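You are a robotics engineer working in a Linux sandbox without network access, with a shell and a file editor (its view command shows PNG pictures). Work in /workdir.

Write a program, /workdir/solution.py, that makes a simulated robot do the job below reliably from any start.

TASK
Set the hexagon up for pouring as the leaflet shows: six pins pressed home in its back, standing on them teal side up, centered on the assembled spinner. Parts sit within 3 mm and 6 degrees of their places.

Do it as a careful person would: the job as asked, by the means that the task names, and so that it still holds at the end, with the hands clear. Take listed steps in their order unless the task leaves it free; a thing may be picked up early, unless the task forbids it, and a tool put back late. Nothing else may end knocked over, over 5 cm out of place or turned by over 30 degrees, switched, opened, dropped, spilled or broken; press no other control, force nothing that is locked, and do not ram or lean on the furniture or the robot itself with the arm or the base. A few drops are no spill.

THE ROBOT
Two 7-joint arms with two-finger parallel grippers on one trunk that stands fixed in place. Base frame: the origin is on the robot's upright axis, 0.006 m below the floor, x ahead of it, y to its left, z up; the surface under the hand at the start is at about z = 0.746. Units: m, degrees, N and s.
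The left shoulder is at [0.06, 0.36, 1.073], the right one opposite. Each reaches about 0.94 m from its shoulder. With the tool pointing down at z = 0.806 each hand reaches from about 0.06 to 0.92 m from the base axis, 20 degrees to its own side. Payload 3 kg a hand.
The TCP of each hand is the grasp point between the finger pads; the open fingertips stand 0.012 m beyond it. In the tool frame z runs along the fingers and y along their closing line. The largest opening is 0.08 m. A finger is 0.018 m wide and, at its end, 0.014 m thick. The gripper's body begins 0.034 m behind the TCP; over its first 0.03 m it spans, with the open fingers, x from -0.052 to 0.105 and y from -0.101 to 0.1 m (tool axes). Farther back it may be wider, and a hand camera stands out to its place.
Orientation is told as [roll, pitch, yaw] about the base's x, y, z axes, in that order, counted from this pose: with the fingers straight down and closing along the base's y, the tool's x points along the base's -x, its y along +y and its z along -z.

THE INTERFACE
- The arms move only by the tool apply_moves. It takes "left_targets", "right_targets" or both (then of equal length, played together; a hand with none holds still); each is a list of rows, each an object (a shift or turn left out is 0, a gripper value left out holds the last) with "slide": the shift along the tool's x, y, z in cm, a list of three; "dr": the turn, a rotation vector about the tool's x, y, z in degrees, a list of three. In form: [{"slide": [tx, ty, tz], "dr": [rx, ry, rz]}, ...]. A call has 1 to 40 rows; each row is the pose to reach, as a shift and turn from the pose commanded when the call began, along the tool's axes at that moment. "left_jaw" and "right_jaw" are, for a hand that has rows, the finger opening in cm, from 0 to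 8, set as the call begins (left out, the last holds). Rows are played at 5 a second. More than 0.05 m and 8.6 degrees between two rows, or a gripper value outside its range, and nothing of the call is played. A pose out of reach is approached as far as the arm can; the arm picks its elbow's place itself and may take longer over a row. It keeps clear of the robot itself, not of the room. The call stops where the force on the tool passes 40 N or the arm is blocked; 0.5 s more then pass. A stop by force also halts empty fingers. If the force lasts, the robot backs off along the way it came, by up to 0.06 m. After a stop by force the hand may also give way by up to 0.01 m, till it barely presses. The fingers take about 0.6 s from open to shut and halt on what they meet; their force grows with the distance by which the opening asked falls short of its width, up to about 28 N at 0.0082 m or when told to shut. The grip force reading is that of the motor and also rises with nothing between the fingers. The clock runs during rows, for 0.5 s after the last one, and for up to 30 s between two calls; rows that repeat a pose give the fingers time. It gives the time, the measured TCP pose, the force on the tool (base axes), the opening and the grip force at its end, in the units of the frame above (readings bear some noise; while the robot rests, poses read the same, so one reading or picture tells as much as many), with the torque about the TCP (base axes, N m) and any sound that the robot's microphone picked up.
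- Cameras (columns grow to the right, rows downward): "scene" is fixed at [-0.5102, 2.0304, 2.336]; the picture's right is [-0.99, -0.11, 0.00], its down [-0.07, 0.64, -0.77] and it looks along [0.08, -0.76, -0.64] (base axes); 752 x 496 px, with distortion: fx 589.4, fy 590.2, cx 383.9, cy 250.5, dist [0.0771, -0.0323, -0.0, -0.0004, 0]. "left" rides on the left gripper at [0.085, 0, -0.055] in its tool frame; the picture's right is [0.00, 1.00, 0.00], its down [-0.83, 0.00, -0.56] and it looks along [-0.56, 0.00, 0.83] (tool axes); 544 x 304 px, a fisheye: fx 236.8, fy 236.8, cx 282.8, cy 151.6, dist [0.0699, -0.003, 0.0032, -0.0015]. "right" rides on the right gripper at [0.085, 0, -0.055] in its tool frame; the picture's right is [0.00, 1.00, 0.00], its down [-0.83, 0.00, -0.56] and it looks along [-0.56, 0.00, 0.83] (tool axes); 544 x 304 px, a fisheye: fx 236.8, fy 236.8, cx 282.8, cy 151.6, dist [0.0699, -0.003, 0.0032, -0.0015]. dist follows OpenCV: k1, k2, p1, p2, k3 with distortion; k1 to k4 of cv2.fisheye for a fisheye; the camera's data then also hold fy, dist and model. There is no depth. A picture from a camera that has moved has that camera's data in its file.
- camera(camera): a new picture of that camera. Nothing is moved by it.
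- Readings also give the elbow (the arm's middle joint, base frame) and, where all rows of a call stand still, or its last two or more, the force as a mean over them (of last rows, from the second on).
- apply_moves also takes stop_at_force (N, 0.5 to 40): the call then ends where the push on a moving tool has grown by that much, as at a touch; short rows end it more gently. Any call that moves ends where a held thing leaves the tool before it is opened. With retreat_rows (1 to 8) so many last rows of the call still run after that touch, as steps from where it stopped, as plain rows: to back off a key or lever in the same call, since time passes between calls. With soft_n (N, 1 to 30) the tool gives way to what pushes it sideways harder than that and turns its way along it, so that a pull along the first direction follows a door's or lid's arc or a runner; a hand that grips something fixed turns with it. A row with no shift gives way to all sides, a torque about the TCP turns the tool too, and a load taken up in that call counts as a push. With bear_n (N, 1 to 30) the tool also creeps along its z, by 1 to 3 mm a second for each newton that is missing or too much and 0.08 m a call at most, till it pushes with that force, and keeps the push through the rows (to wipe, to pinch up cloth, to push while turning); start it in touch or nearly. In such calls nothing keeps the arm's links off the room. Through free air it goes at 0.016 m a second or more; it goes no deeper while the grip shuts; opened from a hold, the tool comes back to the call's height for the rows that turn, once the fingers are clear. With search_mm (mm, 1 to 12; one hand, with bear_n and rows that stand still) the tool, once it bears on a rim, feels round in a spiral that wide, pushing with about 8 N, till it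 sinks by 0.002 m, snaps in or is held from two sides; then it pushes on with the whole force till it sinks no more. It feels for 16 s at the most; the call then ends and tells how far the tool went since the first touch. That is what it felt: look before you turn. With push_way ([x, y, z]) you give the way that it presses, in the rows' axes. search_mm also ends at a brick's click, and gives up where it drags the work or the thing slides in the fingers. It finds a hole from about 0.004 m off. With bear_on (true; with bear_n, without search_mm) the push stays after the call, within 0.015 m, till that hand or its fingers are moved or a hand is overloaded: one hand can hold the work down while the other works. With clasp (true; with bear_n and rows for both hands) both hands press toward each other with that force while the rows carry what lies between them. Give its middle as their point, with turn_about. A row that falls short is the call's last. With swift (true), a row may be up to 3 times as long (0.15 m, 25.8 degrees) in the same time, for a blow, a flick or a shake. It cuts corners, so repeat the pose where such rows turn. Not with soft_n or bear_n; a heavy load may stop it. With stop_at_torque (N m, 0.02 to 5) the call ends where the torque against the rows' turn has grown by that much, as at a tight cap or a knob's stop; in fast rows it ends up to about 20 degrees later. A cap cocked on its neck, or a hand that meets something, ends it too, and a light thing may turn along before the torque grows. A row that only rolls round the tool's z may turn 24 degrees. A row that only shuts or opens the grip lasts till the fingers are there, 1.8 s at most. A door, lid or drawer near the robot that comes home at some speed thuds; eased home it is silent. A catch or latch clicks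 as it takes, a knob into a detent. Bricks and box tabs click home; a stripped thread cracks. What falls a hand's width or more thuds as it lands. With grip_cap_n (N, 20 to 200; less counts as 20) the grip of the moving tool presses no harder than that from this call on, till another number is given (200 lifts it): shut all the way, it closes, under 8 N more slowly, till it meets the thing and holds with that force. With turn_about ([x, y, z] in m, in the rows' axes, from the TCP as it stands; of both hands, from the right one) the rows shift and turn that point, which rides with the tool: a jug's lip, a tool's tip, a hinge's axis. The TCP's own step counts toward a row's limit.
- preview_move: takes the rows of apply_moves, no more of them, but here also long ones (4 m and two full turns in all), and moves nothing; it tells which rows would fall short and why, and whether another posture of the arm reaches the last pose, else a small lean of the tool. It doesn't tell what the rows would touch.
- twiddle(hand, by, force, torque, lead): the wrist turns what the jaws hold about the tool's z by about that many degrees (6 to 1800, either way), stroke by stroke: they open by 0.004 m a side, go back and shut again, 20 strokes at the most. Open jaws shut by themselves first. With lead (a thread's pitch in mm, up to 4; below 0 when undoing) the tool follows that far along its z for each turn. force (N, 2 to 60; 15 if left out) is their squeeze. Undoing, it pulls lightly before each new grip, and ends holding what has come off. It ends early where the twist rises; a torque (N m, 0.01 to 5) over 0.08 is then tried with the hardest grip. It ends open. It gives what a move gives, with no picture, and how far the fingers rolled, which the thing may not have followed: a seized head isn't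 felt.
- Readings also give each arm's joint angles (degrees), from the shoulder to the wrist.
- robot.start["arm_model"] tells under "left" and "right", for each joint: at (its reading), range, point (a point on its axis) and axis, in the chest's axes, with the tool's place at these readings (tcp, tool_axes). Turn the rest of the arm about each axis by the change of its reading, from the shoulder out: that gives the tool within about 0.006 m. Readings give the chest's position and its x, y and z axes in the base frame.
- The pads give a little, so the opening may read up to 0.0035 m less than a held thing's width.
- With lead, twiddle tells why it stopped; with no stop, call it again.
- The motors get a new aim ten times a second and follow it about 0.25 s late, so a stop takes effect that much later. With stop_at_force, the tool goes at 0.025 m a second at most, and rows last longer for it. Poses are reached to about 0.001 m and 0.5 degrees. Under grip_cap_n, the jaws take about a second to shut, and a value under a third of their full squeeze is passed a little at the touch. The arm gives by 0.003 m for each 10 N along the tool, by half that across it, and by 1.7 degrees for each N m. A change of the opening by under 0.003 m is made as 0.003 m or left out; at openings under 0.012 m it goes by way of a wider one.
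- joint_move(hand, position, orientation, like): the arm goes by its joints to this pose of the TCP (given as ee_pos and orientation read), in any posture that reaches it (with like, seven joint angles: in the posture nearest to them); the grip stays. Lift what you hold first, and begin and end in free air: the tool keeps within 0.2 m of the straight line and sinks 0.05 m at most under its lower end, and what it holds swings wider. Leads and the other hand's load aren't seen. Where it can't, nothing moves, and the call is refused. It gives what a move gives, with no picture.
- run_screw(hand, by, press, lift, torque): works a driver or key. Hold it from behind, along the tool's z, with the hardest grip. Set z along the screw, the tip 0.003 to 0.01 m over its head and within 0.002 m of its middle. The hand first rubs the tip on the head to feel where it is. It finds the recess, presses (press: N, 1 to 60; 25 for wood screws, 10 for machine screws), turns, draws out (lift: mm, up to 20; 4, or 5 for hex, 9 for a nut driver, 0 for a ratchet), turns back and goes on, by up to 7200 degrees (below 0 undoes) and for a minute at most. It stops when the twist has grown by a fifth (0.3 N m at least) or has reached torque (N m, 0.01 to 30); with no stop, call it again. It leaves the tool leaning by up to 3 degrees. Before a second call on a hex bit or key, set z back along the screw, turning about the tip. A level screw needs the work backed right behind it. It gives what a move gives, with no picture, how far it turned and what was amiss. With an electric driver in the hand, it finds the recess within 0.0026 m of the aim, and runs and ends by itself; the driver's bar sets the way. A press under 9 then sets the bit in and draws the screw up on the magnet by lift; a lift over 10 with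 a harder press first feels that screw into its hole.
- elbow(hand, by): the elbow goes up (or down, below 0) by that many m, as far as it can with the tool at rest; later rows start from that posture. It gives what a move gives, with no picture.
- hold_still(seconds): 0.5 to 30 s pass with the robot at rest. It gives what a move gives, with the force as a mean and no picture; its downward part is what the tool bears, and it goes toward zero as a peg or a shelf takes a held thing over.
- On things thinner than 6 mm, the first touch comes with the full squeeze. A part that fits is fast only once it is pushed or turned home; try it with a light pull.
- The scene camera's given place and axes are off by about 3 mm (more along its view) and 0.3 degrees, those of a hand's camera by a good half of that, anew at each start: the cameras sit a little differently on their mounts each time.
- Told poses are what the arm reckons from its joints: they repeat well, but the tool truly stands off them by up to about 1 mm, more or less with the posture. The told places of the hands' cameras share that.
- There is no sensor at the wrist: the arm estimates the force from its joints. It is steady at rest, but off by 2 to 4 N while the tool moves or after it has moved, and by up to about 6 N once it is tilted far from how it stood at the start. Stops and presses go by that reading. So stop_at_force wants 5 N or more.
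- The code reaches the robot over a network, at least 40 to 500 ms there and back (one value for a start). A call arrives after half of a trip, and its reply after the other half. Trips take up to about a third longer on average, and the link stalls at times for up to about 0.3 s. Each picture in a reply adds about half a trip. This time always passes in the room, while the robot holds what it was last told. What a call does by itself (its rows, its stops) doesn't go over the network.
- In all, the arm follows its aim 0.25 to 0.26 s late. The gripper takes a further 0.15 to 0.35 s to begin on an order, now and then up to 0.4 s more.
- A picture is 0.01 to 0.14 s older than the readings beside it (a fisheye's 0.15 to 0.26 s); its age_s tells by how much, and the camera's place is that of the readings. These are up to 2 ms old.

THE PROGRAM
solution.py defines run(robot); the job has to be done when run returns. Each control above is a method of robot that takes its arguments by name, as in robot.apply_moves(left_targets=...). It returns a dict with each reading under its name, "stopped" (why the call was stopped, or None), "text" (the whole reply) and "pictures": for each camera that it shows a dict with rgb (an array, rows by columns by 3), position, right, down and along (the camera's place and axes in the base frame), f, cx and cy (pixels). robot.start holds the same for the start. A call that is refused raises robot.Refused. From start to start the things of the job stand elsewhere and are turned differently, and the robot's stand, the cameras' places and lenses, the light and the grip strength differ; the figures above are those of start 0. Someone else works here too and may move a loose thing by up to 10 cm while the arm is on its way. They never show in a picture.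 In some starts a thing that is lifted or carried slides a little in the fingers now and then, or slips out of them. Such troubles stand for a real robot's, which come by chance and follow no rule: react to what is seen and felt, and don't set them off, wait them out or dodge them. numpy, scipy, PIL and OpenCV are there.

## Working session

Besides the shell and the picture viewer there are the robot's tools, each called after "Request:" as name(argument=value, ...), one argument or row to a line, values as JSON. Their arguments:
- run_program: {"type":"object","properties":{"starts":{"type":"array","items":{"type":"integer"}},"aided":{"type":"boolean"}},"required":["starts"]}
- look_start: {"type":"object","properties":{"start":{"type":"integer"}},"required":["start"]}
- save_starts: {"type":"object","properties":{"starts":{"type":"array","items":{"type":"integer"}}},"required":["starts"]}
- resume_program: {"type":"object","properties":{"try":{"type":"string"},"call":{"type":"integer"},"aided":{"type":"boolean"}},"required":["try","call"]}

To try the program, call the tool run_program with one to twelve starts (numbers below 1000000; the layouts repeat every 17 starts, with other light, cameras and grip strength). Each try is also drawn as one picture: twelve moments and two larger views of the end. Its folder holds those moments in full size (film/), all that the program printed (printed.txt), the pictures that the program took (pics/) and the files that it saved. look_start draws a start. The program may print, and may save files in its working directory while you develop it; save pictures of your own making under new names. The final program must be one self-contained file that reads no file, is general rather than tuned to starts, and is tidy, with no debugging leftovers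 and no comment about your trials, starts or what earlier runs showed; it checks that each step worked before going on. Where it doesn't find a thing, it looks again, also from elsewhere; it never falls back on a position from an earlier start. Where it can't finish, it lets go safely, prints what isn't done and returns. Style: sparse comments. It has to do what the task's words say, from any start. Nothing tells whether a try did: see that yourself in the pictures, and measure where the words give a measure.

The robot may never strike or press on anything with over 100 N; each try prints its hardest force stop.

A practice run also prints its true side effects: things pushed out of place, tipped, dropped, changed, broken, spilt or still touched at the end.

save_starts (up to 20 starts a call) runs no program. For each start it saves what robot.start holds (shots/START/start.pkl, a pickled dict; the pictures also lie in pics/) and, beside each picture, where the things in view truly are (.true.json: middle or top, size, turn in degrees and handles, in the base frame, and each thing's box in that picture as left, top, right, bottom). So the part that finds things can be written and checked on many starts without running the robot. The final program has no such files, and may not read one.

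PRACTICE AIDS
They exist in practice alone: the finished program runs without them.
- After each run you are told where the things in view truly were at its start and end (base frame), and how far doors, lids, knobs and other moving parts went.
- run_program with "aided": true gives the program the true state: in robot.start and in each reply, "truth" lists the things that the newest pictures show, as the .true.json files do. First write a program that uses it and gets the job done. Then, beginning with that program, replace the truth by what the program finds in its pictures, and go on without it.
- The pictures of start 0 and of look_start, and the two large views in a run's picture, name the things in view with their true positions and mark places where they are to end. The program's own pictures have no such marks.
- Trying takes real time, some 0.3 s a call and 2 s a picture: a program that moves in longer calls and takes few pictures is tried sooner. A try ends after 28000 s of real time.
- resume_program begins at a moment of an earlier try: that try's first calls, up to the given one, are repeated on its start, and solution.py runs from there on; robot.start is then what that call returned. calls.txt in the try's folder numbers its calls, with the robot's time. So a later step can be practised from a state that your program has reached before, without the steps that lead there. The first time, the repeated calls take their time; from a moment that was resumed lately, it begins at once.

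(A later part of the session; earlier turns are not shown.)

Request:
run_program(
  starts=[1024,1025,1026,1027,1028,1029,1030,1031,1032,1033,1034,1035],
)

```text
start 1024: the program ran to its end; ended at 1198 s after 572 calls; force stops 3, the hardest at 40 N; side effects: none; picture: runs/066_start1024/film.png
truly, at the start (base frame, m): spinner foot middle [0.649, 0.106, 0.759], turned 50.0 degrees; small turntable disc middle [0.507, 0.264, 0.76], turned -79.0 degrees; round drip platter middle [0.614, 0.436, 0.76], turned -79.0 degrees; small hexagon panel middle [0.765, -0.15, 0.747], turned -54.0 degrees; jumbo pin middle [0.505, -0.019, 0.746], turned -176.0 degrees; jumbo pin middle [0.595, -0.054, 0.746], turned 130.0 degrees; jumbo pin middle [0.529, -0.119, 0.746], turned -155.0 degrees; jumbo pin middle [0.595, -0.138, 0.746], turned 166.0 degrees; jumbo pin middle [0.555, -0.175, 0.746], turned -29.0 degrees; jumbo pin middle [0.632, -0.227, 0.746], turned -93.0 degrees; spinner kit board middle [0.634, 0.138, 0.746], turned -79.0 degrees
truly, at the end (base frame, m): spinner foot middle [0.65, 0.106, 0.759], turned 50.0 degrees; round drip platter middle [0.65, 0.106, 0.793], turned -83.0 degrees; small hexagon panel middle [0.65, 0.105, 0.815], turned -44.0 degrees; jumbo pin middle [0.631, 0.025, 0.803], turned 84.0 degrees; jumbo pin middle [0.572, 0.082, 0.803], turned 109.0 degrees; rumpled yellow t-shirt middle [0.709, 0.693, 0.768], its own corners (two of the hem, then the upper outer ends) [[0.696, 0.771, 0.733], [0.718, 0.702, 0.733], [0.626, 0.631, 0.733], [0.782, 0.76, 0.733]], the middle of its top edge [0.71, 0.609, 0.736], 19% lying open
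truly, parts that move: brown carton back bottom flap turns from 90 (shut) to 0 (open) degrees: 0 at the start, 0 to 0 on the way, 0 at the end; brown carton front bottom flap turns from 90 (shut) to 0 (open) degrees: 0 at the start, 0 to 0 on the way, 0 at the end; brown carton back wall turns from 90 (shut) to 0 (open) degrees: 178 at the start, 178 to 178 on the way, 178 at the end; brown carton left bottom flap turns from 90 (shut) to 0 (open) degrees: 0 at the start, 0 to 0 on the way, 0 at the end; brown carton back top flap turns from 90 (shut) to 0 (open) degrees: 0 at the start, 0 to 0 on the way, 0 at the end

start 1025: the program ran to its end; ended at 861 s after 456 calls; force stops 0; side effects: none; picture: runs/066_start1025/film.png
truly, at the start (base frame, m): spinner foot middle [0.582, 0.101, 0.763], turned 99.0 degrees; small turntable disc middle [0.378, 0.204, 0.764], turned 114.0 degrees; round drip platter middle [0.511, 0.439, 0.764], turned -79.0 degrees; small hexagon panel middle [0.623, -0.153, 0.751], turned -78.0 degrees; jumbo pin middle [0.49, -0.036, 0.749], turned -77.0 degrees; jumbo pin middle [0.45, -0.083, 0.758], turned 101.0 degrees; jumbo pin middle [0.458, -0.121, 0.758], turned 101.0 degrees; jumbo pin middle [0.496, -0.129, 0.749], turned 159.0 degrees; jumbo pin middle [0.502, -0.245, 0.749], turned -14.0 degrees; jumbo pin middle [0.451, -0.285, 0.749], turned 131.0 degrees; spinner kit board middle [0.531, 0.136, 0.749], turned -79.0 degrees; spinner leaflet middle [0.892, 0.246, 0.868], turned -63.0 degrees
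truly, at the end (base frame, m): spinner foot middle [0.582, 0.101, 0.763], turned 99.0 degrees; round drip platter middle [0.582, 0.102, 0.797], turned -112.0 degrees; small hexagon panel middle [0.582, 0.101, 0.82], turned -167.0 degrees; jumbo pin middle [0.557, 0.022, 0.807], turned 24.0 degrees; jumbo pin middle [0.639, 0.04, 0.807], turned 21.0 degrees; jumbo pin middle [0.501, 0.083, 0.807], turned 30.0 degrees; rumpled yellow t-shirt middle [0.594, 0.709, 0.771], its own corners (two of the hem, then the upper outer ends) [[0.579, 0.787, 0.736], [0.603, 0.718, 0.737], [0.513, 0.645, 0.736], [0.665, 0.779, 0.736]], the middle of its top edge [0.597, 0.626, 0.74], 19% lying open
While pressing the six pins home: the left hand was stopped: stopped in row 4 (left hand): the held thing left the tool; the commanded pose is now the measured one

start 1026: the program ran to its end; ended at 909 s after 465 calls; force stops 0; side effects: none; picture: runs/066_start1026/film.png
truly, at the start (base frame, m): spinner foot middle [0.675, -0.02, 0.765], turned 105.0 degrees; small turntable disc middle [0.483, 0.092, 0.766], turned 152.0 degrees; round drip platter middle [0.593, 0.371, 0.766], turned -78.0 degrees; small hexagon panel middle [0.771, -0.225, 0.753], turned 39.0 degrees; jumbo pin middle [0.494, -0.035, 0.751], turned 73.0 degrees; jumbo pin middle [0.581, -0.123, 0.751], turned 65.0 degrees; jumbo pin middle [0.567, -0.171, 0.751], turned 84.0 degrees; jumbo pin middle [0.554, -0.234, 0.76], turned 102.0 degrees; jumbo pin middle [0.562, -0.273, 0.76], turned 102.0 degrees; jumbo pin middle [0.624, -0.298, 0.751], turned 146.0 degrees; spinner kit board middle [0.617, 0.065, 0.751], turned -78.0 degrees; spinner leaflet middle [0.941, 0.172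, 0.869], turned -78.0 degrees
truly, at the end (base frame, m): spinner foot middle [0.675, -0.02, 0.765], turned 105.0 degrees; round drip platter middle [0.676, -0.02, 0.8], turned -81.0 degrees; small hexagon panel middle [0.676, -0.02, 0.823], turned 68.0 degrees; jumbo pin middle [0.645, -0.098, 0.811], turned 82.0 degrees; jumbo pin middle [0.593, -0.032, 0.81], turned 18.0 degrees; rumpled yellow t-shirt middle [0.683, 0.652, 0.773], its own corners (two of the hem, then the upper outer ends) [[0.669, 0.73, 0.738], [0.693, 0.662, 0.738], [0.602, 0.588, 0.738], [0.754, 0.722, 0.738]], the middle of its top edge [0.687, 0.569, 0.742], 19% lying open

start 1027: the program ran to its end; ended at 932 s after 506 calls; force stops 0; side effects: none; picture: runs/066_start1027/film.png
truly, at the start (base frame, m): spinner foot middle [0.618, 0.035, 0.767], turned -85.0 degrees; small turntable disc middle [0.441, 0.067, 0.768], turned -74.0 degrees; round drip platter middle [0.593, 0.343, 0.768], turned -85.0 degrees; small hexagon panel middle [0.678, -0.236, 0.755], turned -90.0 degrees; jumbo pin middle [0.463, 0.197, 0.753], turned 64.0 degrees; jumbo pin middle [0.439, -0.178, 0.753], turned 57.0 degrees; jumbo pin middle [0.441, -0.224, 0.753], turned 167.0 degrees; jumbo pin middle [0.519, -0.245, 0.753], turned -77.0 degrees; jumbo pin middle [0.48, -0.3, 0.762], turned 95.0 degrees; jumbo pin middle [0.599, -0.371, 0.753], turned 128.0 degrees; spinner kit board middle [0.578, 0.032, 0.753], turned -85.0 degrees
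truly, at the end (base frame, m): spinner foot middle [0.618, 0.035, 0.767], turned -85.0 degrees; round drip platter middle [0.619, 0.036, 0.802], turned -82.0 degrees; small hexagon panel middle [0.619, 0.036, 0.825], turned -107.0 degrees; jumbo pin middle [0.595, -0.046, 0.813], turned 130.0 degrees; jumbo pin middle [0.536, 0.016, 0.812], turned -44.0 degrees; rumpled yellow t-shirt middle [0.711, 0.595, 0.774], its own corners (two of the hem, then the upper outer ends) [[0.705, 0.674, 0.74], [0.721, 0.603, 0.74], [0.623, 0.54, 0.739], [0.79, 0.656, 0.739]], the middle of its top edge [0.705, 0.511, 0.743], 19% lying open

start 1028: the program ran to its end; ended at 1019 s after 544 calls; force stops 1, the hardest at 40 N; side effects: none; picture: runs/066_start1028/film.png
truly, at the start (base frame, m): spinner foot middle [0.526, -0.118, 0.759], turned 129.0 degrees; small turntable disc middle [0.503, 0.055, 0.76], turned -100.0 degrees; round drip platter middle [0.668, 0.178, 0.76], turned -100.0 degrees; small hexagon panel middle [0.616, -0.409, 0.747], turned -157.0 degrees; jumbo pin middle [0.429, -0.019, 0.746], turned 167.0 degrees; jumbo pin middle [0.472, -0.29, 0.746], turned -60.0 degrees; jumbo pin middle [0.439, -0.328, 0.746], turned -160.0 degrees; jumbo pin middle [0.391, -0.351, 0.746], turned 158.0 degrees; jumbo pin middle [0.368, -0.406, 0.746], turned -54.0 degrees; jumbo pin middle [0.419, -0.484, 0.746], turned -109.0 degrees; spinner kit board middle [0.577, -0.111, 0.746], turned -100.0 degrees
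truly, at the end (base frame, m): spinner foot middle [0.526, -0.118, 0.759], turned 129.0 degrees; small turntable disc middle [0.526, -0.118, 0.783], turned -100.0 degrees; round drip platter middle [0.527, -0.118, 0.793], turned -97.0 degrees; small hexagon panel middle [0.527, -0.118, 0.816], turned -126.0 degrees; jumbo pin middle [0.61, -0.126, 0.804], turned 47.0 degrees; jumbo pin middle [0.444, -0.109, 0.804], turned 41.0 degrees; jumbo pin middle [0.561, -0.194, 0.804], turned 8.0 degrees; jumbo pin middle [0.493, -0.042, 0.804], turned 38.0 degrees; jumbo pin middle [0.478, -0.185, 0.804], turned 21.0 degrees

start 1029: the program ran to its end; ended at 1044 s after 512 calls; force stops 0; side effects: none; picture: runs/066_start1029/film.png
truly, at the start (base frame, m): spinner foot middle [0.734, 0.122, 0.773], turned 175.0 degrees; small turntable disc middle [0.558, 0.147, 0.774], turned -21.0 degrees; round drip platter middle [0.741, 0.32, 0.774], turned -96.0 degrees; small hexagon panel middle [0.717, -0.235, 0.762], turned 14.0 degrees; jumbo pin middle [0.568, 0.016, 0.76], turned -26.0 degrees; jumbo pin middle [0.69, -0.045, 0.76], turned -30.0 degrees; jumbo pin middle [0.482, -0.16, 0.758], turned -169.0 degrees; jumbo pin middle [0.553, -0.232, 0.76], turned -179.0 degrees; jumbo pin middle [0.496, -0.25, 0.76], turned -119.0 degrees; jumbo pin middle [0.562, -0.276, 0.76], turned -165.0 degrees; spinner kit board middle [0.674, 0.038, 0.76], turned -96.0 degrees
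truly, at the end (base frame, m): spinner foot middle [0.734, 0.123, 0.773], turned 175.0 degrees; round drip platter middle [0.735, 0.124, 0.806], turned -97.0 degrees; small hexagon panel middle [0.735, 0.124, 0.827], turned 142.0 degrees; jumbo pin middle [0.661, 0.095, 0.815], turned 82.0 degrees; jumbo pin middle [0.723, 0.045, 0.816], turned 127.0 degrees

start 1030: the program ran to its end; ended at 1074 s after 518 calls; force stops 0; side effects: none; picture: runs/066_start1030/film.png
truly, at the start (base frame, m): spinner foot middle [0.687, 0.17, 0.776], turned -5.0 degrees; small turntable disc middle [0.503, 0.355, 0.776], turned -78.0 degrees; round drip platter middle [0.605, 0.522, 0.777], turned -78.0 degrees; small hexagon panel middle [0.759, -0.093, 0.764], turned -1.0 degrees; jumbo pin middle [0.553, 0.143, 0.763], turned -137.0 degrees; jumbo pin middle [0.616, 0.048, 0.763], turned 2.0 degrees; jumbo pin middle [0.507, -0.011, 0.756], turned 166.0 degrees; jumbo pin middle [0.599, -0.045, 0.763], turned -80.0 degrees; jumbo pin middle [0.606, -0.097, 0.763], turned -171.0 degrees; jumbo pin middle [0.563, -0.169, 0.763], turned -13.0 degrees; spinner kit board middle [0.628, 0.234, 0.763], turned -78.0 degrees
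truly, at the end (base frame, m): spinner foot middle [0.688, 0.17, 0.776], turned -5.0 degrees; round drip platter middle [0.687, 0.171, 0.808], turned -80.0 degrees; small hexagon panel middle [0.687, 0.172, 0.83], turned 83.0 degrees; jumbo pin middle [0.615, 0.14, 0.818], turned 84.0 degrees; jumbo pin middle [0.678, 0.093, 0.818], turned 37.0 degrees

start 1031: the program ran to its end; ended at 956 s after 487 calls; force stops 1, the hardest at 40 N; side effects: none; picture: runs/066_start1031/film.png
truly, at the start (base frame, m): spinner foot middle [0.54, -0.068, 0.769], turned 79.0 degrees; small turntable disc middle [0.435, 0.127, 0.77], turned -84.0 degrees; round drip platter middle [0.56, 0.292, 0.77], turned -84.0 degrees; small hexagon panel middle [0.612, -0.271, 0.757], turned -84.0 degrees; jumbo pin middle [0.38, -0.136, 0.753], turned -178.0 degrees; jumbo pin middle [0.451, -0.223, 0.764], turned 96.0 degrees; jumbo pin middle [0.426, -0.242, 0.755], turned -90.0 degrees; jumbo pin middle [0.499, -0.262, 0.755], turned -101.0 degrees; jumbo pin middle [0.488, -0.34, 0.755], turned 76.0 degrees; jumbo pin middle [0.565, -0.391, 0.755], turned -86.0 degrees; spinner kit board middle [0.552, -0.012, 0.756], turned -84.0 degrees; spinner leaflet middle [0.876, -0.015, 0.874], turned -96.0 degrees
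truly, at the end (base frame, m): spinner foot middle [0.541, -0.068, 0.769], turned 79.0 degrees; round drip platter middle [0.541, -0.067, 0.803], turned -82.0 degrees; small hexagon panel middle [0.541, -0.067, 0.827], turned 178.0 degrees; jumbo pin middle [0.457, -0.064, 0.814], turned -25.0 degrees; jumbo pin middle [0.58, -0.141, 0.814], turned 3.0 degrees; jumbo pin middle [0.497, -0.138, 0.814], turned 20.0 degrees; rumpled yellow t-shirt middle [0.674, 0.549, 0.777], its own corners (two of the hem, then the upper outer ends) [[0.669, 0.628, 0.743], [0.685, 0.557, 0.743], [0.586, 0.495, 0.742], [0.753, 0.61, 0.742]], the middle of its top edge [0.668, 0.466, 0.746], 19% lying open

start 1032: the program ran to its end; ended at 915 s after 483 calls; force stops 0; side effects: none; picture: runs/066_start1032/film.png
truly, at the start (base frame, m): spinner foot middle [0.672, -0.059, 0.775], turned -119.0 degrees; small turntable disc middle [0.511, 0.006, 0.776], turned 93.0 degrees; round drip platter middle [0.72, 0.276, 0.776], turned -98.0 degrees; small hexagon panel middle [0.648, -0.383, 0.763], turned 85.0 degrees; jumbo pin middle [0.479, 0.142, 0.759], turned 71.0 degrees; jumbo pin middle [0.657, -0.238, 0.761], turned 20.0 degrees; jumbo pin middle [0.514, -0.242, 0.761], turned 14.0 degrees; jumbo pin middle [0.524, -0.273, 0.761], turned 81.0 degrees; jumbo pin middle [0.473, -0.33, 0.77], turned 82.0 degrees; jumbo pin middle [0.449, -0.322, 0.761], turned -152.0 degrees; spinner kit board middle [0.64, -0.025, 0.761], turned -98.0 degrees; spinner leaflet middle [0.977, -0.084, 0.879], turned -99.0 degrees
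truly, at the end (base frame, m): spinner foot middle [0.672, -0.059, 0.775], turned -119.0 degrees; round drip platter middle [0.673, -0.059, 0.81], turned -97.0 degrees; small hexagon panel middle [0.673, -0.058, 0.834], turned 65.0 degrees; jumbo pin middle [0.637, -0.136, 0.821], turned 99.0 degrees; jumbo pin middle [0.588, -0.066, 0.821], turned 52.0 degrees

start 1033: the program ran to its end; ended at 914 s after 483 calls; force stops 0; side effects: none; picture: runs/066_start1033/film.png
truly, at the start (base frame, m): spinner foot middle [0.632, 0.137, 0.77], turned -84.0 degrees; small turntable disc middle [0.506, 0.333, 0.771], turned -84.0 degrees; round drip platter middle [0.633, 0.502, 0.771], turned -84.0 degrees; small hexagon panel middle [0.732, -0.05, 0.758], turned -1.0 degrees; jumbo pin middle [0.447, 0.085, 0.748], turned -156.0 degrees; jumbo pin middle [0.519, 0.052, 0.756], turned -7.0 degrees; jumbo pin middle [0.485, -0.061, 0.756], turned -15.0 degrees; jumbo pin middle [0.502, -0.106, 0.756], turned -33.0 degrees; jumbo pin middle [0.537, -0.144, 0.765], turned 96.0 degrees; jumbo pin middle [0.571, -0.164, 0.756], turned -60.0 degrees; spinner kit board middle [0.626, 0.191, 0.756], turned -84.0 degrees
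truly, at the end (base frame, m): spinner foot middle [0.632, 0.137, 0.77], turned -84.0 degrees; round drip platter middle [0.634, 0.137, 0.805], turned -82.0 degrees; small hexagon panel middle [0.634, 0.137, 0.829], turned 140.0 degrees; jumbo pin middle [0.699, 0.082, 0.816], turned -46.0 degrees; jumbo pin middle [0.553, 0.108, 0.816], turned 70.0 degrees; jumbo pin middle [0.619, 0.053, 0.816], turned 57.0 degrees

start 1034: the program ran to its end; ended at 1120 s after 524 calls; force stops 0; side effects: none; picture: runs/066_start1034/film.png
truly, at the start (base frame, m): spinner foot middle [0.684, 0.138, 0.763], turned -83.0 degrees; small turntable disc middle [0.521, 0.066, 0.763], turned -38.0 degrees; round drip platter middle [0.649, 0.431, 0.764], turned -83.0 degrees; small hexagon panel middle [0.789, -0.162, 0.751], turned 15.0 degrees; jumbo pin middle [0.726, 0.022, 0.749], turned -14.0 degrees; jumbo pin middle [0.507, -0.074, 0.747], turned -162.0 degrees; jumbo pin middle [0.556, -0.112, 0.757], turned 97.0 degrees; jumbo pin middle [0.602, -0.14, 0.749], turned -109.0 degrees; jumbo pin middle [0.55, -0.229, 0.749], turned 172.0 degrees; jumbo pin middle [0.612, -0.247, 0.749], turned -84.0 degrees; spinner kit board middle [0.646, 0.134, 0.749], turned -83.0 degrees; spinner leaflet middle [0.954, 0.219, 0.868], turned -84.0 degrees
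truly, at the end (base frame, m): spinner foot middle [0.685, 0.138, 0.763], turned -83.0 degrees; round drip platter middle [0.686, 0.138, 0.796], turned -83.0 degrees; small hexagon panel middle [0.686, 0.138, 0.818], turned 141.0 degrees; jumbo pin middle [0.609, 0.109, 0.807], turned 7.0 degrees; jumbo pin middle [0.673, 0.057, 0.806], turned 45.0 degrees

start 1035: the program ran to its end; ended at 1086 s after 502 calls; force stops 1, the hardest at 40 N; side effects: none; picture: runs/066_start1035/film.png
truly, at the start (base frame, m): spinner foot middle [0.575, 0.201, 0.771], turned 11.0 degrees; small turntable disc middle [0.4, 0.29, 0.772], turned -84.0 degrees; round drip platter middle [0.519, 0.45, 0.772], turned -84.0 degrees; small hexagon panel middle [0.569, -0.066, 0.759], turned 31.0 degrees; jumbo pin middle [0.314, 0.208, 0.75], turned -107.0 degrees; jumbo pin middle [0.387, 0.133, 0.758], turned 26.0 degrees; jumbo pin middle [0.406, -0.111, 0.758], turned 7.0 degrees; jumbo pin middle [0.396, -0.143, 0.758], turned 67.0 degrees; jumbo pin middle [0.415, -0.189, 0.758], turned 153.0 degrees; jumbo pin middle [0.491, -0.252, 0.758], turned 113.0 degrees; spinner kit board middle [0.514, 0.157, 0.758], turned -84.0 degrees
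truly, at the end (base frame, m): spinner foot middle [0.576, 0.201, 0.771], turned 12.0 degrees; round drip platter middle [0.577, 0.202, 0.804], turned -113.0 degrees; small hexagon panel middle [0.577, 0.203, 0.826], turned 143.0 degrees; jumbo pin middle [0.586, 0.283, 0.814], turned -72.0 degrees; jumbo pin middle [0.512, 0.251, 0.815], turned -179.0 degrees; jumbo pin middle [0.567, 0.122, 0.815], turned 126.0 degrees; jumbo pin middle [0.641, 0.154, 0.814], turned 121.0 degrees; jumbo pin middle [0.503, 0.171, 0.814], turned 120.0 degrees; jumbo pin middle [0.651, 0.234, 0.814], turned 73.0 degrees; rumpled yellow t-shirt middle [0.628, 0.723, 0.78], its own corners (two of the hem, then the upper outer ends) [[0.62, 0.802, 0.745], [0.638, 0.732, 0.746], [0.542, 0.666, 0.745], [0.705, 0.787, 0.745]], the middle of its top edge [0.625, 0.64, 0.749], 19% lying open
```

```bash
cd /workdir && cmp solution.py dev/final_v3.py && echo same && wc -l solution.py && python3 -c "import solution; print(callable(solution.run))" && grep -nE "open\(|np\.load|pickle|imwrite|imread|truth|\.save\(" solution.py | head; ls -d runs/066_* ; ls runs/066_start1024
```

```text
same
2122 solution.py
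True
runs/066_start1024
runs/066_start1025
runs/066_start1026
runs/066_start1027
runs/066_start1028
runs/066_start1029
runs/066_start1030
runs/066_start1031
runs/066_start1032
runs/066_start1033
runs/066_start1034
runs/066_start1035
calls.txt
film
film.png
pics
printed.txt
solution.py
```

View /workdir/runs/066_start1024/film.png

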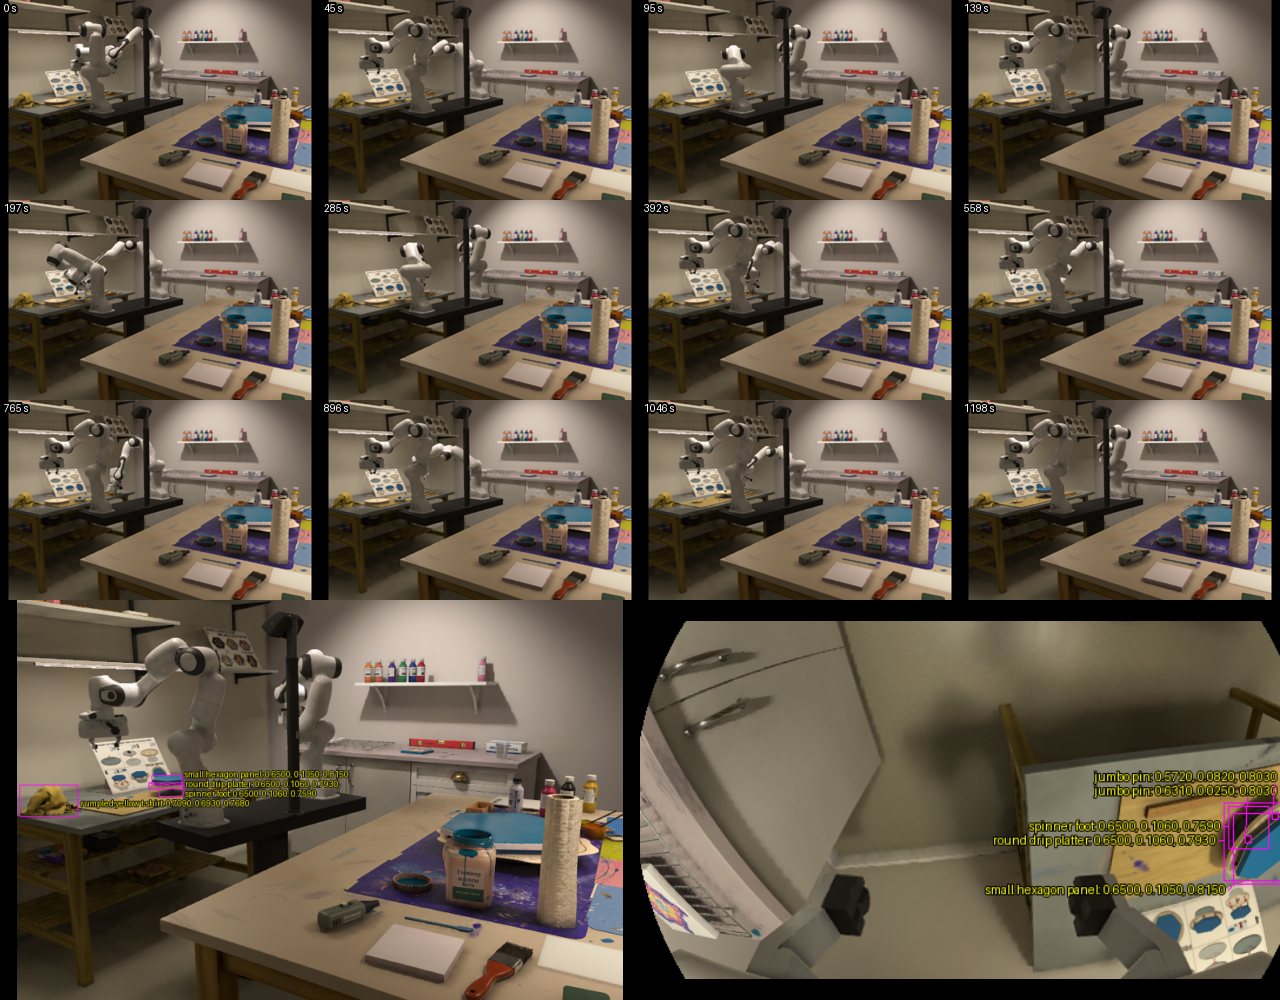

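```bash
cd /workdir && for d in runs/066_*; do echo "== $d $(cmp $d/solution.py solution.py && echo same)"; tail -n 8 $d/printed.txt | cut -c1-220; done
```

```text
== runs/066_start1024 same
== runs/066_start1025 same
While pressing the six pins home: the left hand was stopped: stopped in row 4 (left hand): the held thing left the tool; the commanded pose is now the measured one
== runs/066_start1026 same
== runs/066_start1027 same
== runs/066_start1028 same
== runs/066_start1029 same
== runs/066_start1030 same
== runs/066_start1031 same
== runs/066_start1032 same
== runs/066_start1033 same
== runs/066_start1034 same
== runs/066_start1035 same
```

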